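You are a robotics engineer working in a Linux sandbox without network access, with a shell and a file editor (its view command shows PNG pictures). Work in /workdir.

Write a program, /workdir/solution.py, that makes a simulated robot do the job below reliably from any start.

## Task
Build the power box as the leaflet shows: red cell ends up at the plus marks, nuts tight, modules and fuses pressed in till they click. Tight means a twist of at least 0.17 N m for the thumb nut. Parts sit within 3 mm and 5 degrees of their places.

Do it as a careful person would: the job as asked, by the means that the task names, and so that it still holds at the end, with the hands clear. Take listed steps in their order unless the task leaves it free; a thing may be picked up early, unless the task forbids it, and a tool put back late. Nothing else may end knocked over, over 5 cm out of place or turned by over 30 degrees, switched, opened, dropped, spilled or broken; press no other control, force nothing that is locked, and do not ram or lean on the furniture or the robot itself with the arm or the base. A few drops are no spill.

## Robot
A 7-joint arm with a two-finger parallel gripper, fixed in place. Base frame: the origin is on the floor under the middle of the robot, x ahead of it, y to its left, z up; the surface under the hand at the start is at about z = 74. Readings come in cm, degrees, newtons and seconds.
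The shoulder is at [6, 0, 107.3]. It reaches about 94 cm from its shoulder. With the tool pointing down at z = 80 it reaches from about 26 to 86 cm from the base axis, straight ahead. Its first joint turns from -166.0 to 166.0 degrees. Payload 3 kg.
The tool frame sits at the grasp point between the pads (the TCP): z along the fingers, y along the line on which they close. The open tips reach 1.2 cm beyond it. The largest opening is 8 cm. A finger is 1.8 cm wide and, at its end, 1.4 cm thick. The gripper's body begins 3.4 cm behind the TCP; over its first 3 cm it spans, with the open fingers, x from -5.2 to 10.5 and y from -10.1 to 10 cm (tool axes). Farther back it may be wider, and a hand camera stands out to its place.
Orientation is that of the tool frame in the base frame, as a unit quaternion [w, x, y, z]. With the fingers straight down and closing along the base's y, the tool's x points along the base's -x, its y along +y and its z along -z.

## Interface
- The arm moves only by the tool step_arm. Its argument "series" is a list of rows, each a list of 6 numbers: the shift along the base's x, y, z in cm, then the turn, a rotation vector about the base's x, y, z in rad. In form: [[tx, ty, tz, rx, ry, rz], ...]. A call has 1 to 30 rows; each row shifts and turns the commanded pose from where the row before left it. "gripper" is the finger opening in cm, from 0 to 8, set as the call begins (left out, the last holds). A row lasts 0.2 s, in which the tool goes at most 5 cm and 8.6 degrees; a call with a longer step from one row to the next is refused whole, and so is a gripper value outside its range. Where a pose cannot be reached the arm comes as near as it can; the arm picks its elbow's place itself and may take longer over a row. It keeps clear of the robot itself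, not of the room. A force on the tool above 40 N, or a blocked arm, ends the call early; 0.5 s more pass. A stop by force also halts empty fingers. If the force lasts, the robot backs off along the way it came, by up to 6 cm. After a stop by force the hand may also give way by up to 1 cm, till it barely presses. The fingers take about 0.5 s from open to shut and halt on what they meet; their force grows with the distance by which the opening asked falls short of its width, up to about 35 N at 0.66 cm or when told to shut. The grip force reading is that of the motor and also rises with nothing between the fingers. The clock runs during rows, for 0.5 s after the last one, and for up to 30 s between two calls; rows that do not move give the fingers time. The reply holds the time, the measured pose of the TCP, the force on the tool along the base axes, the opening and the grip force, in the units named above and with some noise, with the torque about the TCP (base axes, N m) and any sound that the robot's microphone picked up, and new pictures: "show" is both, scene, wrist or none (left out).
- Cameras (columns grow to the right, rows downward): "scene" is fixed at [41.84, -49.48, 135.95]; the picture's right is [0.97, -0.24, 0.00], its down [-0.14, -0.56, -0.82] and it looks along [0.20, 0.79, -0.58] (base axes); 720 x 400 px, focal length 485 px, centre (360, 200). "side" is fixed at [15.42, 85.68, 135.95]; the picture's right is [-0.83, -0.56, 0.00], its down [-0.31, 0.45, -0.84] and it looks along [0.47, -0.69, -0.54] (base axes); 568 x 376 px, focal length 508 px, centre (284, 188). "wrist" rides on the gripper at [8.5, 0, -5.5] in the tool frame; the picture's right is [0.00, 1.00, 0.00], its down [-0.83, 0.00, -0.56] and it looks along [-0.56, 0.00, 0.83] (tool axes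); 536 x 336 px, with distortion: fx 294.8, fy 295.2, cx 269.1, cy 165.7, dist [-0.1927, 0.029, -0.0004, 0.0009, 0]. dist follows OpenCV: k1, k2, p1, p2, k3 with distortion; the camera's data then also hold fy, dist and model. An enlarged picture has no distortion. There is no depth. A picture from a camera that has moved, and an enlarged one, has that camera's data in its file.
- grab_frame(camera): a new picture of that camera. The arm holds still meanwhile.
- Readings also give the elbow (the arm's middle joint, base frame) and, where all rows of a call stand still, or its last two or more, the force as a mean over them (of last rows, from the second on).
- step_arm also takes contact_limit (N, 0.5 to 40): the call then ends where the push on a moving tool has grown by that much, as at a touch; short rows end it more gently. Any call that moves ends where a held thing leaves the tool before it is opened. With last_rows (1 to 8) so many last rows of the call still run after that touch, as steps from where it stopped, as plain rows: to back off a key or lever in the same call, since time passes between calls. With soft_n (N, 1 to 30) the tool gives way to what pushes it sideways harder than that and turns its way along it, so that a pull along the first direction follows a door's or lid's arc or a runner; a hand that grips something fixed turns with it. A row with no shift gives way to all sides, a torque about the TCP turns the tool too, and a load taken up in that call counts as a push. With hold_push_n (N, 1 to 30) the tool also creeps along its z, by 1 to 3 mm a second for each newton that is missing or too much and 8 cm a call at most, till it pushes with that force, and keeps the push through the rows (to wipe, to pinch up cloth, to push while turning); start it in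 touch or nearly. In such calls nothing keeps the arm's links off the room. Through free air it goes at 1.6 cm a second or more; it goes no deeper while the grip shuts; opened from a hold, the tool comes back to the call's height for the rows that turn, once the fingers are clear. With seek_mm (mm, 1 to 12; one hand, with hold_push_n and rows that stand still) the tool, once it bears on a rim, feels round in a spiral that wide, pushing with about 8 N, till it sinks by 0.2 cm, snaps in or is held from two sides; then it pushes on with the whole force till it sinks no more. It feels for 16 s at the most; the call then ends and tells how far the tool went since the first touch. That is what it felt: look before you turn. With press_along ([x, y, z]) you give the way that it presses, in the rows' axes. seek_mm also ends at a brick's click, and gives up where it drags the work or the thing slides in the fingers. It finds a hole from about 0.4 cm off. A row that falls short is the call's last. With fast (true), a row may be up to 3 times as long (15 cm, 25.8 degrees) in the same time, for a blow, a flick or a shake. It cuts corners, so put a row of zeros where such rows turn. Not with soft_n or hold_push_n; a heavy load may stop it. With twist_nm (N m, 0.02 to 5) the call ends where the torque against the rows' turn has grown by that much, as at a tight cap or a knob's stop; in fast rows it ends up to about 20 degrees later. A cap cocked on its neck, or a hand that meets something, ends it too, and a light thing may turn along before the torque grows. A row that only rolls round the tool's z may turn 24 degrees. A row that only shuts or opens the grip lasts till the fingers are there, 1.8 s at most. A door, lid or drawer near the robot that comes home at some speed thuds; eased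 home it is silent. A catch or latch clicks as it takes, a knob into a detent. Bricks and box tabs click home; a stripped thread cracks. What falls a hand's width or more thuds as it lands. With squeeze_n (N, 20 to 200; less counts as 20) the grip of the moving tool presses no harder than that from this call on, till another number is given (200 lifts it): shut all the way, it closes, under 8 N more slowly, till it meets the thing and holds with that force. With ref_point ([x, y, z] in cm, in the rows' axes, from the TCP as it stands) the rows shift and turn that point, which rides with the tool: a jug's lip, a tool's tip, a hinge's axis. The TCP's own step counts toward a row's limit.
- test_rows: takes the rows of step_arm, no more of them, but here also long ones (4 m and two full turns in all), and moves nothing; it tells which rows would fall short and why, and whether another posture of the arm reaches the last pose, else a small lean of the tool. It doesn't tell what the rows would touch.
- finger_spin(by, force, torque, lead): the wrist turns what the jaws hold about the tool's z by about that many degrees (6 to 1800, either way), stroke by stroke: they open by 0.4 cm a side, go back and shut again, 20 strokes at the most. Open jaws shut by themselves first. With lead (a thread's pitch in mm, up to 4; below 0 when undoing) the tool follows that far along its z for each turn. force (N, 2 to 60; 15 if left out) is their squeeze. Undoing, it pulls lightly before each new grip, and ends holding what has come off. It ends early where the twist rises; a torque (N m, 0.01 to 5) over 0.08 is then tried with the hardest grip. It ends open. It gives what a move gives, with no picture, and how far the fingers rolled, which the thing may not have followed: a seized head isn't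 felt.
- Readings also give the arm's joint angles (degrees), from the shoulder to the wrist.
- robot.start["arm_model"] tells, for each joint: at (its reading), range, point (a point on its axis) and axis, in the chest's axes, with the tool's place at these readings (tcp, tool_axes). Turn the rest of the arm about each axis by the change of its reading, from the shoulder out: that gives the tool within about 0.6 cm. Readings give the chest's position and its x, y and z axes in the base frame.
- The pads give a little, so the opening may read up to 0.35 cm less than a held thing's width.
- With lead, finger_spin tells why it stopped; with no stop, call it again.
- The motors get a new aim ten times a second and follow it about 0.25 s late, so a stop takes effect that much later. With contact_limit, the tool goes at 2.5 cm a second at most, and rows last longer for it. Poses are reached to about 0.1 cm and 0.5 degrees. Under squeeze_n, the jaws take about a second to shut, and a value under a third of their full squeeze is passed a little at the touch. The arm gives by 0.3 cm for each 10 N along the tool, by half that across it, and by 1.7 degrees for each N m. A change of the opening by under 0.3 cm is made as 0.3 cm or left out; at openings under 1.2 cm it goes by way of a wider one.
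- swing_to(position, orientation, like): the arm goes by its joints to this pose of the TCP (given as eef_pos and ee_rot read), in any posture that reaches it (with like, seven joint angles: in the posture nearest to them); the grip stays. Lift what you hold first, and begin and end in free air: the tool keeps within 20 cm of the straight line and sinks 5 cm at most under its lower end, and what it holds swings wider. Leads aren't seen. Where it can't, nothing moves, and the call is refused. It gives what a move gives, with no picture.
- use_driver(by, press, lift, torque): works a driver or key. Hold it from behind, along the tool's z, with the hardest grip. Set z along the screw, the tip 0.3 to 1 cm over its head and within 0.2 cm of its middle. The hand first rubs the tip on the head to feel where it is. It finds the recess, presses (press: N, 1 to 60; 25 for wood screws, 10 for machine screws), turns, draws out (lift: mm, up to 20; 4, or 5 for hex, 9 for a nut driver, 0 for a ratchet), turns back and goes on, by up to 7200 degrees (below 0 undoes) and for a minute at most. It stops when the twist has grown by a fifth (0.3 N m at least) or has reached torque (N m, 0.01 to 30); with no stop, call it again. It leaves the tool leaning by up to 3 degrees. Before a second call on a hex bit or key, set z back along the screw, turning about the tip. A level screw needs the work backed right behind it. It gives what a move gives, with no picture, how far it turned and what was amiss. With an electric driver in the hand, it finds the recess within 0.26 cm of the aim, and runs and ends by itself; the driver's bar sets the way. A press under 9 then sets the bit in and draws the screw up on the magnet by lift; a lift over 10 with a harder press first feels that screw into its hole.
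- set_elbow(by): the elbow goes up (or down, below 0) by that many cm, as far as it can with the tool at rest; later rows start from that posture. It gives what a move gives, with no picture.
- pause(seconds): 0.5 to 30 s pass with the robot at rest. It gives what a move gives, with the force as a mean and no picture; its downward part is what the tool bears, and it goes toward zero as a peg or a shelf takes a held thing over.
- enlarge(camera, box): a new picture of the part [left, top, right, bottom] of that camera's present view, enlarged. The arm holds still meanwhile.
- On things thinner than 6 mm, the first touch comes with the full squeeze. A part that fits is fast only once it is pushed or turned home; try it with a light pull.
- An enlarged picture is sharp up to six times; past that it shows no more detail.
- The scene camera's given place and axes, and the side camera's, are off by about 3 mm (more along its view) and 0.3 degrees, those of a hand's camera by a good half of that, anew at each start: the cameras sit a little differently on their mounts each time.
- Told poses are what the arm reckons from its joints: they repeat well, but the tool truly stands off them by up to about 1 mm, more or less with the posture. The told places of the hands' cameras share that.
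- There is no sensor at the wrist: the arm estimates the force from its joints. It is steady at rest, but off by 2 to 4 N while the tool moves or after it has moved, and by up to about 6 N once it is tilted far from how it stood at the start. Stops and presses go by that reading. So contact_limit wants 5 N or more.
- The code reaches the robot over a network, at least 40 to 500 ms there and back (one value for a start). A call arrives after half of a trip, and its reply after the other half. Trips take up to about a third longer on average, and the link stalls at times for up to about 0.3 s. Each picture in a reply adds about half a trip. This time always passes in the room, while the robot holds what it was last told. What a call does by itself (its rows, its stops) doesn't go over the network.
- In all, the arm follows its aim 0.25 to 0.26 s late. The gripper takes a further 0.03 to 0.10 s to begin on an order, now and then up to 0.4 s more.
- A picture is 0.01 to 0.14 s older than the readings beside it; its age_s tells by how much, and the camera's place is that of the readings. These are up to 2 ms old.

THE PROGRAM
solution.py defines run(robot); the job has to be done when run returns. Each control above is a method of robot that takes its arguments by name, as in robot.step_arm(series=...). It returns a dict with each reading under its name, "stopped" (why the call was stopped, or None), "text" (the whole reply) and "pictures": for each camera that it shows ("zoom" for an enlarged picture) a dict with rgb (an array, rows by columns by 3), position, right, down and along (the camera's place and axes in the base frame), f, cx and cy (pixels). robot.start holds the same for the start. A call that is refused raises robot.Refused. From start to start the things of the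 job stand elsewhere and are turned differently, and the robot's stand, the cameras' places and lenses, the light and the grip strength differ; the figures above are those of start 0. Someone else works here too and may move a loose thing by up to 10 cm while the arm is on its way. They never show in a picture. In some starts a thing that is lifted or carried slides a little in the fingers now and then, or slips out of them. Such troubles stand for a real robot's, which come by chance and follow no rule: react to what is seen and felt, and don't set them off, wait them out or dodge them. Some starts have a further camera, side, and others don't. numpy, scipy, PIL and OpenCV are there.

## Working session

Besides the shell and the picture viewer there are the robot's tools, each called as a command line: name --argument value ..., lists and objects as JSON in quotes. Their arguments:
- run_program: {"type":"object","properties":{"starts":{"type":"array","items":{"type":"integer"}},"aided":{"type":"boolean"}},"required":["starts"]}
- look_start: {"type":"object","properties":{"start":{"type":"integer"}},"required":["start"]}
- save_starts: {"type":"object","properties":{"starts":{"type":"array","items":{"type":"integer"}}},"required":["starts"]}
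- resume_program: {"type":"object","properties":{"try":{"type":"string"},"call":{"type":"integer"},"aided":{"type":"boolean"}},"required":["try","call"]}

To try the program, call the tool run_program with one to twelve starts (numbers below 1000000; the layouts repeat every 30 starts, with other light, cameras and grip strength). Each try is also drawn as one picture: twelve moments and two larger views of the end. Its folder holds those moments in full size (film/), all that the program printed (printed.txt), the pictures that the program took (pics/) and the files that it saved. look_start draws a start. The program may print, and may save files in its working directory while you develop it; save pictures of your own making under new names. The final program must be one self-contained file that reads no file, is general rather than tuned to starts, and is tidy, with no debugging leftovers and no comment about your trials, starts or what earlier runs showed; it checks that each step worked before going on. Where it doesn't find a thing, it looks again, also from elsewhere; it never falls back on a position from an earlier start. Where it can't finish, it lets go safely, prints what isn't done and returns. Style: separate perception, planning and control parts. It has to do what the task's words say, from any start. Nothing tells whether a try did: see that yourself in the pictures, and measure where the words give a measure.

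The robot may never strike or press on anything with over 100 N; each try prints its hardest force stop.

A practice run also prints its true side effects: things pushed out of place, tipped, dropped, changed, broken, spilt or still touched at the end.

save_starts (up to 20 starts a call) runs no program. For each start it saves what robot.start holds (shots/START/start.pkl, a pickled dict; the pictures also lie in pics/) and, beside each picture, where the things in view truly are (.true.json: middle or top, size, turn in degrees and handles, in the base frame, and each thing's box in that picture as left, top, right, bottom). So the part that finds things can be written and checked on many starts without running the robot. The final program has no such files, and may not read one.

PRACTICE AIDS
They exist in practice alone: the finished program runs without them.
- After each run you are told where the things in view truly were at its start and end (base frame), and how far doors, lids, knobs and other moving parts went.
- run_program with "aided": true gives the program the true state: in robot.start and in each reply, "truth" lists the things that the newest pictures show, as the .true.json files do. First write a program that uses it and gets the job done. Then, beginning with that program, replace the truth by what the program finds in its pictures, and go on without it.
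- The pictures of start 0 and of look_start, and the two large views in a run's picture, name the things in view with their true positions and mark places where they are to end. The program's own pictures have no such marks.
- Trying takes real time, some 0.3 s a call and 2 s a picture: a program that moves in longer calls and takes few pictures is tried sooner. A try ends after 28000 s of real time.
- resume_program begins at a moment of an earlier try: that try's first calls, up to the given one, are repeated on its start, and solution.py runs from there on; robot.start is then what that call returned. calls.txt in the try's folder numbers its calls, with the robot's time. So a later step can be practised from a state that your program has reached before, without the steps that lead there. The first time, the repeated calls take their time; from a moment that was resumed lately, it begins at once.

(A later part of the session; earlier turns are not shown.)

```bash
cd /workdir && cat src/45_scene.py src/47_checks.py src/50_kinematics.py src/55_room.py
```

```text
# ======================================================================================
# Perception: what is known of the scene
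# ======================================================================================

class Part:
    """A thing with its pose. 'seat' is its pose in the case's frame once it is built in."""

    def __init__(self, kind, where):
        self.kind, self.pose, self.seat, self.sharpness = kind, where, None, 0.0

    @property
    def body(self):
        return self.kind.solids, self.pose

    @property
    def middle(self):
        return apply(self.pose, self.kind.middle)

    @property
    def upright(self):
        return self.pose[2, 2] > 0.9

    def surroundings(self, factor):
        """The corners of a box that is larger than the part by a factor."""
        return self.middle + factor * (apply(self.pose, self.kind.corners) - self.middle)


def rests_as_usual(kind, rest):
    """Whether a thing is commonly found resting this way; other ways need stronger evidence."""
    return kind is CELL or rest is kind.rests[0] or kind in FUSES and rest is kind.rests[2]


def shows_pose(view, kind, where):
    """Whether a picture takes in enough of a thing to tell its pose; a strip of the case fits either way round."""
    return kind is not CASE or view.shows(view.project(apply(where, kind.skin))).mean() > 0.75


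def settled(view, kind, where, others, reach=0.4):
    """A resting thing's pose fitted to its edges, and their support."""
    turning = 8.0 if kind.period or abs(where[2, 2]) < 0.9 else 1e-3
    where, support = fit(view, kind.solids, where, (0.6, 0.6, 1e-3, 1e-3, 1e-3, turning), others, reach, within=0.07)
    return blades_matched(view, where, others) if kind in FUSES else where, support


class Scene:
    """The things on the table, kept up to date from the pictures.

    'held' is the part in the fingers, and 'hold' is the tool's pose in that part's frame.
    'case_way' is the way that the case points, once close views have told its ends apart.
    A thing that a picture fails to show may only be in glare: it stays in 'unconfirmed' till it is found again.
    """

    def __init__(self, table):
        self.table, self.parts, self.case = table, [], Part(CASE, np.eye(4))
        self.footprints, self.vanished, self.unconfirmed = [], [], []
        self.held, self.hold, self.case_way = None, None, np.zeros(3)

    def of(self, kind):
        return [part for part in self.parts if part.kind is kind]

    def built(self):
        return [part for part in self.parts if part.seat is not None]

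    def located(self):
        """The things whose places are known; while the case is missing, so are the parts in it."""
        return [part for part in self.parts if part.seat is None or self.case in self.parts]

    def loose(self, kind):
        return [part for part in self.of(kind) if part.seat is None]

    def nearest(self, kind, point, within):
        near = [part for part in self.loose(kind) if np.linalg.norm(part.middle - point) < within]
        return min(near, key=lambda part: np.linalg.norm(part.middle - point), default=None)

    def missing(self):
        return [kind for kind in KINDS if len(self.of(kind)) < kind.count]

    def on_table(self, spots):
        """Which spots lie between the places where things have been seen to rest."""
        sides = ConvexHull(np.array(self.footprints)).equations
        return (spots @ sides[:, :2].T + sides[:, 2]).max(1) < 2.0

    def forget(self, part):
        self.parts.remove(part)
        self.vanished.append(part.middle)

    def track(self, tool):
        if self.held:
            self.held.pose = tool @ inverse(self.hold)

    def hidden_share(self, part, eye):
        """The share of a part that other things hide from a point."""
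        points, hidden = apply(part.pose, part.kind.skin[::5]), False
        for other in self.parts:
            local = inverse(other.pose)
            for solid in other.kind.body if other is not part else ():
                hidden = hidden | (solid.entry(apply(local, eye), (points - eye) @ other.pose[:3, :3]) < 1.0)
        return np.mean(hidden)

    def place_case(self, where):
        self.case.pose = where
        for part in self.built():
            part.pose = where @ part.seat

    def deck_round(self, place, reach):
        """The corners of a square on the case's top, round a place in the case's frame."""
        x, y = place[:2, 3]
        return apply(self.case.pose, [(x + a, y + b, DECK) for a in (-reach, reach) for b in (-reach, reach)])

    def build_in(self, part, place):
        part.seat, part.pose = place, self.case.pose @ place

    def bodies(self, view, but=None):
        """The bodies that may show in a view, with the fingers."""
        bodies = [view.fingers]
        for part in self.located():
            pixels = view.project(apply(part.pose, part.kind.corners))
            if part is not but and (pixels.max(0) > 0).all() and (pixels.min(0) < view.size).all():
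                bodies.append(part.body)
        return bodies

    def bases(self):
        """The things that a part may come to rest on, the highest first."""
        return [part for part in self.built() if part.kind is PLATE] + self.of(CASE) + self.of(HOLDER)

    def grounds(self, kind, rest):
        """The levels on which a thing may rest, each with the thing under it, or None for the table."""
        in_slot = kind in FUSES and rest[2, 2] > 0.9
        tops = {PLATE: PLATE_HEIGHT, CASE: DECK, HOLDER: HOLDER_FLOOR if in_slot else HOLDER_TOP}
        bases = self.bases() if kind in PORTABLE_KINDS else []
        return [(self.table, None)] + [(base.pose[2, 3] + tops[base.kind], base) for base in bases]

    def base_under(self, point):
        for base in self.bases():
            local = apply(inverse(base.pose), point)
            if (np.abs(local[:2]) < base.kind.corners.max(0)[:2]).all() and local[2] > -0.1:
                return base
        return None

    def has_room_for(self, kind, where):
        """Whether a thing could lie there without being inside a known one."""
        points, base = apply(where, kind.points[::4]), self.base_under(apply(where, kind.middle))
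        return all(solid.distance(apply(inverse(part.pose), points)).min() > -0.45 for part in self.located()
                   if part is not base and np.linalg.norm(part.middle - points[0]) < part.kind.radius + 2 * kind.radius
                   for solid in part.kind.body)

    def suspects(self, view, width, family, pixel):
        """The kinds that a patch of colour may belong to. Small things are looked for only once the case is known."""
        spot = view.on_level(pixel, self.table + 1.0)
        large = [kind for kind in LARGE_KINDS if not self.of(kind) and FAMILIES[family] == "yellow"]
        small = [kind for kind in KINDS if kind not in LARGE_KINDS and family in kind.families
                 and width < 2.5 * kind.radius and sum(part.kind is kind for part in self.built()) < kind.count]
        return large + (small if self.of(CASE) and view.scale(spot) > 6.0 and np.linalg.norm(spot[:2]) < 100.0 else [])

    def explanations(self, evidence, width, family, pixel):
        """Rough accounts of a patch of colour, the best first: (score, kind, pose, whether it rests as is usual)."""
        view, found = evidence.view, []
        for kind in self.suspects(view, width, family, pixel):
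            for rest, (level, base) in [(rest, ground) for rest in kind.rests for ground in self.grounds(kind, rest)]:
                if base is None or base in [self.base_under(view.on_level(pixel, level + up)) for up in (0.0, 2.0)]:
                    usual = level < self.table + 1.0 and rests_as_usual(kind, rest)
                    found += [(score, kind, where, usual)
                              for score, where in evidence.guesses(kind, rest, level, family, pixel)
                              if self.base_under(apply(where, kind.middle)) is base]
        return sorted(found, key=lambda guess: -guess[0] * (1.15 if guess[3] else 1.0))

    def plausible(self, evidence, kind, where, usual):
        """Whether a thing's colours match, enough of it shows, and it stands by itself."""
        if not shows_pose(evidence.view, kind, where) or kind is CASE and where[:3, 0] @ self.case_way < 0:
            return False
        quality, share = evidence.match(kind, where)
        least_share = 0.25 if kind in LARGE_KINDS else 0.55 if usual else 0.8
        return (quality > (0.15 if usual else 0.45) and share > least_share
                and evidence.clutter(kind, where) < 0.4 and self.has_room_for(kind, where))

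    def identify(self, evidence, width, family, pixel):
        """The thing that best accounts for a patch of colour, or None."""
        view, guesses = evidence.view, self.explanations(evidence, width, family, pixel)
        others, rated, fits = self.bodies(view), [], 0
        for score, kind, where, usual in guesses[:16]:
            if fits == 7 or rated and score < 0.75 * rated[0][1]:
                break
            if not self.plausible(evidence, kind, where, usual):
                continue
            if kind is USB and where[2, 2] > 0.9:
                where = sockets_matched(view, fit(view, USB.body, where, (0.5, 0.5) + (1e-3,) * 4, others)[0])
            fittings = [(part.kind.solids, where @ part.seat) for part in self.built() if kind is CASE]
            where, support = settled(view, kind, where, others + fittings, 0.3 + 0.04 * kind.radius)
            support += 0.4 * blade_evidence(view, where, others) if kind in FUSES else 0.0
            fits += 1
            if support > (0.3 if kind is LEAFLET else 0.55 if usual and not fittings else 0.7):
                rated.append((score / guesses[0][0] + support + 0.15 * usual, score, Part(kind, where)))
        return max(rated, key=lambda entry: entry[0])[2] if rated else None

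    def refit_case(self, view):
        """Corrects the case's pose from a close view; says whether it is still there."""
        freedom = (0.15, 0.15, 1e-3, 1e-3, 1e-3, 0.4)
        where, support = fit(view, CASE.solids, self.case.pose, freedom, self.bodies(view, self.case), 0.3, within=0.09)
        if support < 0.55:
            return False
        self.place_case(where)
        return True

    def confirm(self, evidence, part):
        """Checks a known thing against a picture and refines its pose. None where too little of it shows."""
        view, others = evidence.view, self.bodies(evidence.view, part)
        evidence.discount(others)
        quality, share = evidence.match(part.kind, part.pose)
        sharpness = view.scale(part.middle) * share
        if share < (0.25 if part.kind in LARGE_KINDS else 0.7) or sharpness < 6.0 and part.kind not in LARGE_KINDS:
            return None
        finer = sharpness > min(0.8 * part.sharpness, 12.0) and shows_pose(view, part.kind, part.pose)
        if quality > 0.5 and not finer:
            return True
        where, support = settled(view, part.kind, part.pose, others)
        quality = evidence.match(part.kind, where)[0]
        coloured = quality > 0.0 or part.kind is HOLDER and support > 0.65
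        if coloured and support > (0.3 if part.kind is LEAFLET else 0.5):
            glare = support < 0.7 and part.sharpness > 12.0 and part.kind in PORTABLE_KINDS
            if not glare and (finer or apart(where, part.pose)[0] > 0.3):
                part.pose, part.sharpness = where, sharpness
            self.footprints += list(apply(where, part.kind.corners[::7])[:, :2]) * (part.kind is not LEAFLET)
            return True
        return False if finer or quality < 0.0 else None

    def update(self, view, doubted=None):
        """Takes in a picture: drops what is no longer in its place and adds what is new.

        A doubted part is identified afresh; only if that fails is it checked as it was known.
        """
        evidence = Evidence(view, self.table)
        if doubted:
            self.parts.remove(doubted)
            self.discover(evidence)
            if not any(np.linalg.norm(part.middle - doubted.middle) < 1.8 for part in self.parts):
                self.parts.append(doubted)
        for part in [p for p in self.parts if p.seat is None and p is not self.held]:
            if self.confirm(evidence, part) is False:
                self.forget(part)
                self.unconfirmed.append(part)
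            self.place_case(self.case.pose)
        self.discover(evidence)
        self.unconfirmed = [part for part in self.unconfirmed
                            if part.kind in self.missing() and not self.nearest(part.kind, part.middle, 2.0)]

    def discover(self, evidence):
        """Adds the things that account for the colours which the known ones do not."""
        view, tried = evidence.view, []
        evidence.discount(self.bodies(view))
        for width, family, pixel in evidence.anchors()[:80]:
            spot = view.on_level(pixel, self.table)
            repeated = any(f == family and np.linalg.norm(s - spot) < 2.5 for f, s in tried)
            if repeated or not evidence.unexplained(family, pixel):
                continue
            tried.append((family, spot))
            part = self.identify(evidence, width, family, pixel)
            if part:
                if part.kind is CASE:
                    self.place_case(part.pose)
                    part, tried = self.case, []
                part.sharpness = view.scale(part.middle) * evidence.match(part.kind, part.pose)[1]
                self.parts.append(part)
                evidence.discount(self.bodies(view))


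# ======================================================================================
# Perception: close looks at the work
# ======================================================================================

def plus_wells(views, case):
    """For each post, the well beside it whose mark is the red plus."""
    grid = np.mgrid[-0.4:0.4:5j, -0.4:0.4:5j].reshape(2, -1).T

    def redness(view, x, y):
        pixels = view.project(apply(case, np.c_[grid + (x, y), np.full(len(grid), DECK)]))
        red, green, _ = sample(view.rgb, pixels[None])[0].T
        return np.mean((red - green) / (red + green + 1.0))

    sides = [np.median([redness(view, x, 5.1) - redness(view, x, -5.1) for view in views]) for x in POST_X]
    return [(x, y) for x, y in WELLS if y * sides[POST_X.index(x)] > 0]


def held_pose(view, kind, expected, tool, others):
    """The pose of a part between the fingers, where it may have slid down and turned; and its edges' support.

    Bare metal mirrors what is near it, so its edges are left out.
    """
    solids = [Solid(s.vertices, "unknown") if s.colour in ("steel", "brass") else s for s in kind.solids]
    axes, spin = tool[:3, :3], 4.0 if kind is USB else 0.5
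    best = fit(view, solids, expected, (0.1, 0.03, 0.06, 0.3, 0.5, spin), others, 0.2, axes)
    if best[1] < 0.85:
        guesses = [nudged(tool, np.r_[0, 0, -drop, axes @ (0, np.radians(angle), 0)]) @ inverse(tool) @ expected
                   for drop, angle in ((0.3, 0), (0.55, 0), (0.8, 0), (0.45, 6), (0.45, -6))]
        fits = [fit(view, solids, guess, (0.15, 0.03, 0.15, 0.3, 3.0, spin), others, 0.3, axes) for guess in guesses]
        slid = [(where, support) for where, support in fits if support > max(0.75, best[1] + 0.1)
                and apply(where, kind.middle)[2] < apply(expected, kind.middle)[2] - 0.25]
        best = max(slid, key=lambda result: result[1], default=best)
    return best


def seated_pose(view, kind, place, heights, others):
    """The pose of a part that is in its place but may stand proud or be turned; and its edges' support."""
    freedom = (0.05, 0.05, 0.5, 0.5, 0.5, 5.0 if kind.period else 1e-3)
    fits = [fit(view, kind.solids, raised(place, height), freedom, others, 0.3) for height in heights]
    return max(fits, key=lambda result: result[1] - 0.05 * (result[0] - place)[2, 3])

# ======================================================================================
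# Planning: the arm's joints
# ======================================================================================

DOWNWARD = pose(rotation=np.diag([-1.0, 1.0, -1.0]))


def aimed(yaw, pitch=0.0):
    """The tool pointing down, turned by yaw; a positive pitch lowers the camera's side."""
    return turn(Z, yaw) @ turn(Y, -pitch) @ DOWNWARD


class Kinematics:
    """Predicts the joint angles with which the arm holds a pose or follows a path."""

    def __init__(self, model, chest):
        self.home = np.array(model["at"], float)
        self.low, self.high = np.array(model["range"], float).T
        self.points = np.array(model["point"], float) + chest
        self.axes = np.array([unit(a) for a in model["axis"]])
        self.cross = np.array([np.cross(np.eye(3), a) for a in self.axes])
        self.squared = self.cross @ self.cross
        self.tool = pose(np.add(model["tcp"], chest), Rotation.from_matrix(np.array(model["tool_axes"]).T).as_matrix())

    def chain(self, joints):
        """The tool's pose, and a point on each joint's axis and that axis."""
        angles = np.radians(joints - self.home)[:, None, None]
        turns = np.eye(3) + np.sin(angles) * self.cross + (1 - np.cos(angles)) * self.squared
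        rotation, offset, points, axes = np.eye(3), np.zeros(3), np.empty((7, 3)), np.empty((7, 3))
        for i in range(7):
            points[i], axes[i] = rotation @ self.points[i] + offset, rotation @ self.axes[i]
            rotation = rotation @ turns[i]
            offset = points[i] - rotation @ self.points[i]
        return pose(offset, rotation) @ self.tool, points, axes

    def margin(self, joints):
        """Degrees to the nearest joint limit; a nearly straight elbow counts as one."""
        return min((joints - self.low).min(), (self.high - joints).min(), joints[3] - 30.0)

    def solve(self, goal, joints, rounds=6, relax=False):
        """Joint angles for a pose by the least change; with relax the elbow seeks an easy place."""
        for left in range(rounds, 0, -1):
            tool, points, axes = self.chain(joints)
            error = difference(tool, goal) * (0.01, 0.01, 0.01, 0.3, 0.3, 0.3)
            size = np.linalg.norm(error)
            if size < 3e-4 and not (relax and left > rounds / 3):
                return joints
            slopes = np.vstack([0.01 * np.cross(axes, tool[:3, 3] - points).T, 0.3 * axes.T])
            solver = slopes.T @ np.linalg.inv(slopes @ slopes.T + 1e-4 * np.eye(6))
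            step = np.degrees(solver @ error) * min(1.0, 0.12 / max(size, 1e-9))
            if relax and left > rounds / 3:
                pull = np.clip(self.low + 35 - joints, 0, None) - np.clip(joints - self.high + 35, 0, None)
                pull[2] -= 0.5 * joints[2]
                pull[4] -= 0.1 * joints[4]
                step += np.clip(pull - solver @ (slopes @ pull), -10, 10)
            joints = np.clip(joints + np.clip(step, -25, 25), self.low, self.high)
        return None

    def posture(self, goal):
        """An easy posture for a pose, clear of the joint limits, or None."""
        wrist = goal[:3, 3] - 21.0 * goal[:3, 2]
        level = turn(np.cross(goal[:3, 2], -Z) + 1e-9 * X, angle_between(goal[:3, 2], -Z)) @ goal
        roll = heading(wrist) - heading(-level[:3, 0])
        middle = (self.low[6] + self.high[6]) / 2
        seed = np.array([heading(wrist), 15.0, 0.0, 115.0, 0.0, 50.0, middle + wrapped(roll - middle)])
        joints = self.solve(goal, np.clip(seed, self.low, self.high), 24, relax=True)
        return joints if joints is not None and self.margin(joints) > 6.0 else None

    def follow(self, path, joints):
        """The joint angles along a path of poses, or None where the arm would not get through."""
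        track = []
        for goal in path:
            before, joints = joints, self.solve(goal, joints)
            if (joints is None or self.margin(joints) < min(3.0, self.margin(before))
                    or np.abs(joints - before).max() > 35):
                return None
            track.append(joints)
        return track

    def wrist_balls(self, joints):
        """Balls (centre, radius) that cover the wrist and the forearm."""
        tool, points, axes = self.chain(joints)
        wrist, forearm, side = points[5], axes[4], axes[5]
        return [(tool[:3, 3] - 21.5 * tool[:3, 2], 6.2), (wrist - 1.0 * side, 6.0), (wrist + 6.5 * side, 6.5),
                (wrist - 10 * forearm + 7 * side, 6.5), (wrist - 20 * forearm + 3 * side, 8.0)]

# ======================================================================================
# Planning: free space
# ======================================================================================

HAND_POINTS = surface_points(HAND, 0.7)
HAND_POINTS = HAND_POINTS[HAND_POINTS[:, 2] > -16.0]
FINGER_POINTS = surface_points(finger_solids(0.0)[2:], 0.22)
HAND_CORNERS = np.vstack([solid.vertices for solid in HAND])
FINGER_CORNERS = np.vstack([solid.vertices for solid in finger_solids(0.0)])
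BALL_POINTS = np.array([unit(v) for v in itertools.product(range(-2, 3), range(-2, 3), range(-2, 1)) if any(v)])


def finger_points(gap):
    one = FINGER_POINTS + (0.0, gap / 2, 0.0)
    return np.vstack([one, one * (1, -1, 1)])


class Room:
    """Maps of how high things stand on the table, each widened by one of the margins."""

    STEP, LOW, HIGH = 0.125, np.array([15.0, -85.0]), np.array([125.0, 95.0])
    MARGINS = (0.125, 0.25, 0.5, 1.0, 1.75)

    def __init__(self, scene, *without):
        self.table = scene.table
        self.shape = ((self.HIGH - self.LOW) / self.STEP).astype(int)
        height = np.zeros(self.shape, np.float32)
        for part in scene.parts + scene.unconfirmed:
            for solid in part.kind.body if part not in without and part is not scene.held else ():
                self.add(height, solid, part.pose)
        self.maps, done = [], 0
        for margin in self.MARGINS:
            for done in range(done + 1, round(margin / self.STEP) + 1):
                stencil = cv2.getStructuringElement(cv2.MORPH_RECT if done % 2 else cv2.MORPH_CROSS, (3, 3))
                height = cv2.dilate(height, stencil)
            self.maps.append(height + np.float32(margin))

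    def cells(self, points):
        return np.clip(((points[:, :2] - self.LOW) / self.STEP + 0.5).astype(int), 0, self.shape - 1)

    def add(self, height, solid, where):
        cells = self.cells(apply(where, solid.vertices))
        window = tuple(slice(a, b + 1) for a, b in zip(cells.min(0), cells.max(0)))
        grid = np.mgrid[window].reshape(2, -1).T * self.STEP + self.LOW
        sky = np.r_[grid.mean(0), 1e4]
        rays = np.c_[grid - sky[:2], np.full(len(grid), -sky[2])]
        top = sky[2] * (1 - solid.entry(apply(inverse(where), sky), rays @ where[:3, :3]))
        height[window] = np.maximum(height[window], top.reshape(height[window].shape))

    def margin(self, points):
        """The widest margin that the points keep from every thing."""
        cells = self.cells(points)
        flat = cells[:, 0] * self.shape[1] + cells[:, 1]
        for margin, heights in zip(self.MARGINS[::-1], self.maps[::-1]):
            if (heights.ravel()[flat] < points[:, 2]).all():
                return margin
        return 0.0

    def clearance(self, tool, gap):
        """The fingers' margin from things; the rest of the hand has to keep twice as much."""
        fingers, hand = apply(tool, finger_points(gap)), apply(tool, HAND_POINTS)
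        if fingers[:, 2].min() < self.table + 0.05 or hand[:, 2].min() < self.table + 0.4:
            return 0.0
        wide = self.margin(hand)
        return min(self.margin(fingers), wide if wide > 1.5 else wide / 2) if wide > 0.3 else 0.0

    def takes_wrist(self, balls):
        points = np.vstack([centre + radius * BALL_POINTS for centre, radius in balls])
        return points[:, 2].min() > self.table + 1.0 and self.margin(points) >= 1.0

    def open_ground(self, spots):
        """How far each spot lies from the nearest thing."""
        free = cv2.distanceTransform((self.maps[0] < self.table).astype(np.uint8), cv2.DIST_L2, 5)
        return free[tuple(self.cells(spots).T)] * self.STEP
```

```bash
cd /workdir && cat src/60_transfers.py src/65_steps.py
```

```text
# ======================================================================================
# Planning: grasps and transfers
# ======================================================================================

AROUND = [turn(Z, a)[:3, 0] for a in range(0, 180, 15)]

# For each kind: the axes on which the fingers may close, its width there, and the heights on
# its own z at which the middle of the pads may lie.
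GRIPS = {
    CELL: [(AROUND, 3.2, (0.7, 1.2, 3.5, 5.8, 6.3)), ([Z], 7.0, (3.5,))],
    LINK: [([X], 1.8, (0.9,)), ([Y], 2.8, (1.25, 1.6)), ([Y], 6.6, (0.12,)), ([Z], 1.3, (0.65,))],
    PLATE: [([Y], 3.6, (0.5,)), ([Z], 1.0, (0.5,))],
    NUT: [(AROUND, 2.45, (1.15,))],
    USB: [(AROUND, 3.6, (3.5,))],
    LAMP: [(AROUND, 3.6, (3.5,))],
    **{fuse: [([X], 0.9, (3.0,)), ([Y], 2.9, (3.05,)), ([Z], 3.4, (1.7,))] for fuse in FUSES},
}
UPRIGHT_ONLY, SLIGHT_TILTS = (0,), (0, -6, 6, -12, 12, -18, 18, -24, 24)
ALL_TILTS = SLIGHT_TILTS + (30, -36, 36, -42, 42, -48, 48)
POST_GRIP = (POST_X[1], 0.0, 10.1)   # where the finger tips are when they hold the case by a post
SAFE_HEIGHT = 20.0               # of the TCP over the table, for swings
FINGER_ROOM = 0.15               # between the lowest corner of a finger and the table


class Grasp:
    """A pose of the tool round a part, with the part's width and the opening to come in with."""

    def __init__(self, tool, hold, width, opening, cost=0.0, joints=None):
        self.tool, self.hold, self.width, self.opening = tool, hold, width, opening
        self.cost, self.joints = cost, joints


class Transfer:
    """A grasp, the pose that the part is to get, and the posture and path for the way there."""

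    def __init__(self, grasp, target, joints, path):
        self.grasp, self.target, self.joints, self.path = grasp, target, joints, path


class Drag:
    """The pose and posture in which the fingers take hold of a thing on the table, and the step to slide it by."""

    def __init__(self, tool, joints, step):
        self.tool, self.joints, self.step = tool, joints, step


def pitch_of(tool):
    return np.degrees(np.arctan2(-tool[2, 0], -tool[2, 2]))


def yaw_of(tool):
    return heading(tool[:3, 1]) - 90.0


def tightness(clearance):
    return 1.0 / clearance


def lowest(poses, points):
    """The height of the lowest of the points, at one pose or at each of several."""
    return (poses[..., 2, :3] @ points.T).min(-1) + poses[..., 2, 3]


def table_lift(tools, table):
    """How much higher the tool has to be for the fingers to clear the table."""
    return np.maximum(0.0, table + FINGER_ROOM - lowest(tools, FINGER_CORNERS))


def fits_round(kind, hold, width):
    """Whether the palm stays off a part, and the fingers touch it nowhere but with their pads."""
    fingers = apply(hold, finger_points(width + 0.3)[::3])
    return (apply(inverse(hold), kind.corners)[:, 2].min() > -2.9
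            and all(solid.distance(fingers).min() > 0.08 for solid in kind.body))


def grasps(kind, where, room, tilts):
    """The grasps of a part at a pose that keep clear of the table and of other things."""
    found, ground = [], lowest(where, kind.corners)
    ground += 0.15 * (ground > room.table + 1.0)
    for axes, width, heights in GRIPS[kind]:
        level = [axis for axis in (where[:3, :3] @ a for a in axes) if abs(axis[2]) < 0.135]
        for axis, side, pitch, height in itertools.product(level, (-90, 90), tilts, heights):
            tool = pose(apply(where, height * Z), aimed(heading(axis) + side, pitch)[:3, :3]) @ shift(z=-PAD_MIDDLE)
            lift = table_lift(tool, ground)
            tool = raised(tool, lift)
            hold = inverse(where) @ tool
            if lift > 0.85 or lowest(tool, HAND_CORNERS) < room.table + 0.4 or not fits_round(kind, hold, width):
                continue
            options = [(tightness(min(room.clearance(tool, width + slack), slack / 2) + 1e-6), -slack)
                       for slack in (2.0, 1.2, 0.8) if width + slack <= 8.0]
            cost, slack = min(options)
            if cost < 5.0:
                lever = np.linalg.norm((apply(where, kind.middle) - tool[:3, 3])[:2])
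                found.append(Grasp(tool, hold, width, width - slack, cost + 0.3 * lever))
    return found


class Planner:
    """Finds transfers that the arm can make without touching anything on the way.

    With 'variety' above zero it strays from the cheapest grasp, so that a failed one is not tried over and over.
    """

    def __init__(self, kinematics):
        self.kinematics, self.variety, self.chance = kinematics, 0.0, np.random.default_rng(0)

    def roll(self, tool):
        """The last joint's angle, roughly, and the tool's yaw unwrapped to go with it."""
        bearing = heading(tool[:3, 3] - 21.0 * tool[:3, 2])
        middle = (self.kinematics.low[6] + self.kinematics.high[6]) / 2
        off = wrapped(bearing - yaw_of(tool) - middle)
        return off, bearing - middle - off

    def strain(self, tool):
        """A cost for poses near the end of the wrist's roll, and for leaning ones."""
        return max(0.0, abs(self.roll(tool)[0]) - 110.0) / 15.0 + (pitch_of(tool) / 35.0) ** 2

    def level_path(self, start, end, level):
        """Up from one pose to a level, across with the wrist turning, and down to another."""
        a, b = [np.r_[t[:2, 3], self.roll(t)[1], pitch_of(t)] for t in (start, end)]
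        count = int(max(1, np.ceil(np.linalg.norm(b[:2] - a[:2]) / 3.0), np.ceil(np.linalg.norm(b[2:] - a[2:]) / 7.0)))
        across = [shift(x, y, level) @ aimed(yaw, pitch) for x, y, yaw, pitch in np.linspace(a, b, count + 1)]
        return between(start, across[0], 2.0, 7.0), across[1:], between(across[-1], end, 3.0, 7.0)

    def carry(self, kind, hold, width, start, end, room):
        """The lowest path on which the hand and the part in it clear all things."""
        load = apply(inverse(hold), kind.points[::3])
        for level in max(start[2, 3] + 2.0, end[2, 3]) + np.arange(0.0, 16.0, 1.0):
            up, across, down = self.level_path(start, end, level)
            way = [p for a, b in zip([up[-1]] + across, across) for p in between(a, b, 1.6, 7.5)]
            if all(room.clearance(p, width) >= 0.5 and room.margin(apply(p, load)) >= 0.5
                   and apply(p, load)[:, 2].min() > room.table + 0.8 for p in way):
                return up + across + down
        return None

    def passes(self, path, joints, room):
        """The posture at the end of a path along which the arm stays clear of its limits and of things; or None."""
        track = self.kinematics.follow(path, joints)
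        clear = (track is not None and min(map(self.kinematics.margin, track)) > 6.0
                 and all(room.takes_wrist(self.kinematics.wrist_balls(q)) for q in track[::3] + track[-1:]))
        return track[-1] if clear else None

    def overhead(self, goal, joints, room):
        """The pose at a safe height over a goal with its posture, given a posture near the goal; or None."""
        above = raised(goal, max(0.0, room.table + SAFE_HEIGHT - goal[2, 3]))
        track = self.kinematics.follow(between(self.kinematics.chain(joints)[0], above, 3.0, 7.0), joints)
        return track and (above, track[-1])

    def hover(self, tool, gap, room):
        """The pose from which the camera checks a part just before the hand takes it."""
        backed_off = raised(tool @ shift(z=-3.0), 3.0)
        return backed_off if room.clearance(backed_off, gap) >= 0.5 else raised(tool, 6.0)

    def entered(self, tool, gap, room):
        """A posture for a pose that the hand can come down to from a safe height; or None."""
        joints = self.kinematics.posture(tool)
        return joints if joints is not None and self.overhead(self.hover(tool, gap, room), joints, room) else None

    def transfer(self, kind, options, targets, room, rise, most_tilt=65.0):
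        """The cheapest feasible transfer by one of the grasps to one of the poses of the part.

        The path ends with the part 'rise' above its target.
        """
        targets, known, ranked = np.array(targets), {}, []
        for grasp in options:
            places, whim = targets @ grasp.hold, self.variety * self.chance.random()
            fitting = (np.abs(places[:, 2, 1]) < 0.06) & (-places[:, 2, 2] > np.cos(np.radians(most_tilt)))
            drops = table_lift(places[fitting], room.table)
            clear = (drops < 1.0) & (lowest(places[fitting], HAND_CORNERS) + drops > room.table + 0.4)
            for target, place, drop in zip(targets[fitting][clear], places[fitting][clear], drops[clear]):
                place = raised(place, drop)
                key = tuple(np.r_[place[:3, 3] * 10, place[:3, :3].ravel() * 30, grasp.width * 10].round())
                if key not in known:
                    known[key] = room.clearance(place, grasp.width + 0.6)
                if known[key] > 0.0:
                    spin = abs(self.roll(place)[0] - self.roll(grasp.tool)[0])
                    cost = grasp.cost + 0.5 * tightness(known[key]) + self.strain(grasp.tool) + self.strain(place)
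                    cost += spin / 150.0 + 10.0 * drop
                    ranked.append((cost + whim, len(ranked), grasp, target, place))
        postures, tried = {grasp: grasp.joints for grasp in options if grasp.joints is not None}, 0
        for _, _, grasp, target, place in sorted(ranked):
            if grasp not in postures:
                postures[grasp] = self.entered(grasp.tool, grasp.opening, room)
            key = place.round(1).tobytes()
            if postures[grasp] is not None and key not in postures:
                postures[key] = self.kinematics.posture(place)
            if postures[grasp] is None or postures[key] is None:
                continue
            path = self.carry(kind, grasp.hold, grasp.width, grasp.tool, raised(place, rise), room)
            joints = self.passes(path + between(path[-1], place, 3.0, 7.0), postures[grasp], room) if path else None
            if joints is not None and self.overhead(raised(place, 1.0), joints, room):
                return Transfer(grasp, target, postures[grasp], path)
            tried += 1
            if tried == 25:
                break
        return None

    def swings_clear(self, start, end, gap, room):
        """Whether the hand stays well away from things while the joints turn evenly."""
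        for joints in np.linspace(start, end, int(np.abs(end - start).max() / 6.0) + 2)[1:-1]:
            tool = raised(self.kinematics.chain(joints)[0], -1.5)
            if room.clearance(tool, gap) < 1.5 or not room.takes_wrist(self.kinematics.wrist_balls(joints)):
                return False
        return True

    def easy_posture(self, tool, gap, room, least):
        """A posture for a pose in which the hand keeps a clearance and the arm has room to move."""
        if room.clearance(tool, gap) < least:
            return None
        joints = self.kinematics.posture(tool)
        if joints is None or self.kinematics.margin(joints) < 10.0:
            return None
        return joints if room.takes_wrist(self.kinematics.wrist_balls(joints)) else None

    def viewpoints(self, target, distance, room, turns, pitches):
        """Tool poses and postures from which the camera sees a point over the fingers; one for each turn."""
        for yaw in turns:
            for pitch in pitches:
                tool = aimed(0.5 * heading(target) + yaw, pitch)
                camera = tool @ MOUNT
                sight = unit(camera[:3, :3] @ (0.0, -0.14, 1.0))
                reach = max(distance, (room.table + SAFE_HEIGHT + camera[2, 3] - target[2]) / -sight[2])
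                tool[:3, 3] = target - reach * sight - camera[:3, 3]
                joints = self.easy_posture(tool, 8.0, room, 1.75)
                if joints is not None:
                    yield tool, joints
                    break

    def touch(self, top, room, step=np.zeros(3)):
        """A way to set the shut finger tips on a point and slide them by a step; upright where that is in reach."""
        yaws = sorted(range(-120, 121, 15), key=abs)
        for tilts, least in itertools.product((SLIGHT_TILTS[:1], SLIGHT_TILTS[1:]), (1.0, 0.5, 0.25)):
            for pitch, yaw in itertools.product(tilts, yaws):
                tool = pose(top, aimed(heading(top) + 45.0 + yaw, pitch)[:3, :3]) @ shift(z=-TIP)
                way = between(tool, shift(*step) @ tool, 1.0, 7.0)
                if all(room.clearance(p, 0.0) >= least for p in way):
                    joints = self.easy_posture(tool, 0.0, room, least)
                    if (joints is not None and self.passes(way, joints, room) is not None
                            and self.entered(tool, 0.0, room) is not None):
                        return Drag(tool, joints, step)
        return None


# ======================================================================================
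# Planning: the build, and the way of each part to its seat
# ======================================================================================

class Seat:
    """Where a part belongs, in the case's frame.

    The hand brings it from 'rise' above to 'proud' above that place; there it drops in, or is pressed or screwed.
    """

    def __init__(self, name, kind, place, proud, rise):
        self.name, self.kind, self.place, self.proud, self.rise = name, kind, place, proud, rise
        self.rest = kind.rests[0 if place[2, 2] > 0 else 1]

    def targets(self, case):
        return [case @ shift(z=self.proud) @ self.place @ turn(Z, yaw) for yaw in range(0, 360, self.kind.period or 15)]


def build_steps(plus_wells):
    """The leaflet's steps in their order; within a step the order is free."""
    cell_top = WELL_FLOOR + CELL_LENGTH
    plate_bottom = cell_top + LINK_HEIGHT
    cells = [Seat("a cell with its red end up", CELL, shift(*well, WELL_FLOOR), 0.7, 3.2) if well in plus_wells else
             Seat("a cell with its red end down", CELL, shift(*well, cell_top) @ UPSIDE_DOWN, 0.7, 3.2)
             for well in WELLS]
    return [cells,
            [Seat("a copper link", LINK, shift(x, 0, cell_top), 0.0, 4.0) for x in POST_X],
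            [Seat("the clamp plate", PLATE, shift(np.mean(POST_X), 0, plate_bottom), 0.0, 2.7)],
            [Seat("a thumb nut", NUT, shift(x, 0, plate_bottom + PLATE_HEIGHT), 0.6, 1.2) for x in POST_X],
            [Seat("the " + kind.name, kind, shift(*MODULE_HOLES[kind.name], DECK - MODULE_STEM), 1.15, 2.8)
             for kind in (USB, LAMP)],
            [Seat("the " + kind.name, kind, shift(*FUSE_SLOTS[kind.name], 2.5), 0.6, 2.3) for kind in FUSES]]


def quarter_turns(where, rest):
    """How many quarter turns of its own z lie between a part's pose and a way of resting."""
    return round(abs(np.degrees(np.arccos(np.clip(where[2, 2], -1, 1)) - np.arccos(np.clip(rest[2, 2], -1, 1)))) / 90)


def leaning(kind, rest, lean):
    """The poses that lean away from a rest by an angle, and from which the part falls back into it."""
    def tipped(axis, angle):
        return kind.resting(turn(axis, angle) @ rest)

    def height(axis, angle):
        return apply(tipped(axis, angle), kind.middle)[2]

    if not lean:
        return [rest]
    axes = [rest[:3, :3] @ axis for axis in (X, -X, Y, -Y)]
    return [tipped(a, lean) for a in axes if abs(a[2]) < 0.1 and height(a, 1.3 * lean) > height(a, 1.2 * lean)]


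class Strategy:
    """Chooses the next transfer: to the seat, or first to a free spot to turn the part or make room."""

    STAGING_RISE = 1.5

    def __init__(self, planner, scene):
        self.planner, self.scene = planner, scene

    def spots(self, room, near, kind, keep_off=0.0):
        """Free places on the table between the things, near a point but some way off it; the best first."""
        grid = np.mgrid[40:76:2.0, -60:70:2.0].reshape(2, -1).T
        away, off, free = np.linalg.norm(grid, axis=1), np.linalg.norm(grid - near[:2], axis=1), room.open_ground(grid)
        cost = 0.08 * off + 0.05 * np.abs(away - 60.0) - np.minimum(free - kind.radius, 5.0)
        in_reach = self.scene.on_table(grid) & (away > 45.0) & (away < 74.0)
        fitting = in_reach & (free > kind.radius + 1.0) & (off >= keep_off)
        chosen = []
        for spot in grid[fitting][np.argsort(cost[fitting])]:
            if len(chosen) < 6 and all(np.linalg.norm(spot - other) > 7.0 for other in chosen):
                chosen.append(spot)
        return chosen

    def at_spot(self, spot, rest, yaws=range(0, 360, 15)):
        return [shift(*spot, self.scene.table) @ turn(Z, yaw) @ rest for yaw in yaws]

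    def to_seat(self, seat, where, room):
        for tilts in (UPRIGHT_ONLY, SLIGHT_TILTS) if quarter_turns(where, seat.rest) == 0 else ():
            options = grasps(seat.kind, where, room, tilts)
            found = self.planner.transfer(seat.kind, options, seat.targets(self.scene.case.pose), room, seat.rise, 26.0)
            if found:
                return found
        return None

    def to_turn(self, seat, where, room, spots, leans):
        """A transfer that sets the part down a quarter turn nearer to how it has to sit, or leaning towards that."""
        kind, left = seat.kind, quarter_turns(where, seat.rest)
        options = grasps(kind, where, room, ALL_TILTS)
        rests = [rest @ turn(Z, roll) for rest in kind.rests if quarter_turns(rest, seat.rest) == left - 1
                 for roll in (range(0, 360, 180 if kind.period else 15) if abs(rest[2, 2]) < 0.5 else (0,))]
        for lean in leans if options else ():
            poses = [where for rest in rests for where in leaning(kind, rest, lean)]
            for spot in spots if poses else ():
                targets = [target for rest in poses for target in self.at_spot(spot, rest)]
                found = self.planner.transfer(kind, options, targets, room, self.STAGING_RISE)
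                if found:
                    return found
        return None

    def to_open_ground(self, kind, where, room, spots, useful=lambda target, spot: True):
        """A transfer that sets the part down elsewhere as it lies, at a pose that is of use."""
        options = grasps(kind, where, room, ALL_TILTS)
        for spot in spots if options else ():
            yaws = list(range(0, 360, 30))
            while yaws:
                targets = self.at_spot(spot, kind.resting(where), yaws)
                found = self.planner.transfer(kind, options, targets, room, self.STAGING_RISE)
                if found is None:
                    break
                if useful(found.target, spot):
                    return found
                yaws.pop(int(np.argmin([apart(found.target, target)[1] for target in targets])))
        return None

    def to_free_spot(self, grasp, rest):
        """A transfer that sets the held part down."""
        part, room = self.scene.held, Room(self.scene)
        for spot in self.spots(room, part.middle, part.kind):
            found = self.planner.transfer(part.kind, [grasp], self.at_spot(spot, rest), room, self.STAGING_RISE, 75.0)
            if found:
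                return found
        raise Trouble(f"there is no room to set the {part.kind.name} down")

    def by_hand(self, seat, where, room):
        """A part's next transfer, and whether that ends at the seat."""
        found = self.to_seat(seat, where, room)
        if found:
            return found, True
        spots = self.spots(room, where[:3, 3], seat.kind)
        for leans in ((0,), (12, 24, 36)):
            def useful(target, spot):
                return self.to_seat(seat, target, room) or self.to_turn(seat, target, room, [spot], leans)

            found = (self.to_turn(seat, where, room, spots, leans)
                     or self.to_open_ground(seat.kind, where, room, spots[:3], useful))
            if found:
                break
        return found, False

    def drag_clear(self, part, seat):
        """A slide over the table that brings a low part to where it can be picked up, or at least into the open."""
        room = Room(self.scene, part)
        top = np.r_[part.middle[:2], apply(part.pose, part.kind.corners)[:, 2].max()]
        if top[2] > self.scene.table + 3.3:
            return None
        body = part.middle + (apply(part.pose, part.kind.points) - part.middle) * (0.9, 0.9, 1.0)
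        lengthwise = [part.pose[:3, 2], -part.pose[:3, 2]]
        ways = lengthwise if part.kind is CELL else [turn(Z, angle)[:3, 0] for angle in range(0, 360, 15)]

        def cost(step):
            end = (top + step)[None, :2]
            return 0.25 * np.linalg.norm(step) + 0.1 * np.linalg.norm(end) - min(room.open_ground(end)[0], 11.0)

        steps = []
        for way in ways:
            for length in np.arange(1.0, 12.5):
                blocked = room.margin(body + length * way + 0.6 * Z) < min(0.25 * (length - 1), 0.5) + 0.01
                if blocked or not self.scene.on_table((top + length * way)[None, :2])[0]:
                    break
                if length % 3 == 0:
                    steps.append(length * way)
        drags = []
        for step in sorted(steps, key=cost)[:12]:
            drag = self.planner.touch(top, room, step)
            if drag and self.by_hand(seat, shift(*step) @ part.pose, room)[0]:
                return part, drag
            drags += [drag] if drag and cost(step) < cost(0 * step) else []
        return (part, drags[0]) if drags else None

    def out_of_the_way(self, part, point, distance):
        """A transfer that sets a part down at a distance from a point."""
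        room = Room(self.scene, part)
        found = self.to_open_ground(part.kind, part.pose, room, self.spots(room, point, part.kind, distance))
        return found and (part, found)

    def move_neighbour(self, part, seat):
        """A transfer of the loose part that keeps the hand from another."""
        others = [p for p in self.scene.parts if p is not part and p.seat is None and p.kind in PORTABLE_KINDS]
        for other in sorted(others, key=lambda p: np.linalg.norm(p.middle - part.middle))[:3]:
            if self.by_hand(seat, part.pose, Room(self.scene, part, other))[0]:
                found = self.out_of_the_way(other, part.middle, 14.0)
                if found:
                    return found
        return None

    def in_the_way(self, step):
        """The things that the case would run into if it slid by a step."""
        scene, found = self.scene, []
        for part in scene.parts:
            points = apply(part.pose, part.kind.points)
            points = np.vstack([points - share * step for share in (0.5, 1.0)])
            flat = apply(inverse(scene.case.pose), points[points[:, 2] < scene.table + DECK]) * (1, 1, 0)
            if part.seat is None and part is not scene.case and (CASE.body[0].distance(flat) < 1.0).any():
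                found.append(part)
        return found

    def move_case(self, part, seat):
        """A pull that slides the case away from a part close behind it, or first a transfer that clears its way."""
        scene, start = self.scene, self.scene.case.pose
        away = heading(scene.case.middle - part.middle)
        steps = [length * turn(Z, away + angle)[:3, 0] for length in (4.5, 9.0) for angle in (0, 25, -25, 50, -50)]
        for step in sorted(steps, key=lambda step: len(self.in_the_way(step)) + np.linalg.norm(step) + 0.1 * step[0]):
            others = self.in_the_way(step)
            if any(p.kind not in PORTABLE_KINDS for p in others) or any(p.kind is PLATE for p in scene.built()):
                continue
            scene.place_case(shift(*step) @ start)
            helps = self.by_hand(seat, part.pose, Room(scene, part, *others))[0]
            scene.place_case(start)
            if helps and others:
                found = self.out_of_the_way(others[0], scene.case.middle + step, CASE.radius + others[0].kind.radius)
            elif helps:
                found = self.planner.touch(apply(start, POST_GRIP), Room(scene, scene.case, *scene.built()), step)
                found = found and (scene.case, found)
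            if helps and found:
                return found
        return None

    def next_move(self, part, seat):
        """The thing to move now, its transfer or drag, and whether that ends at the seat."""
        found, home = self.by_hand(seat, part.pose, Room(self.scene, part))
        if found:
            return part, found, home
        found = self.move_neighbour(part, seat) or self.drag_clear(part, seat) or self.move_case(part, seat)
        if not found:
            raise Trouble(f"the hand cannot get at the {part.kind.name}")
        return *found, False
```

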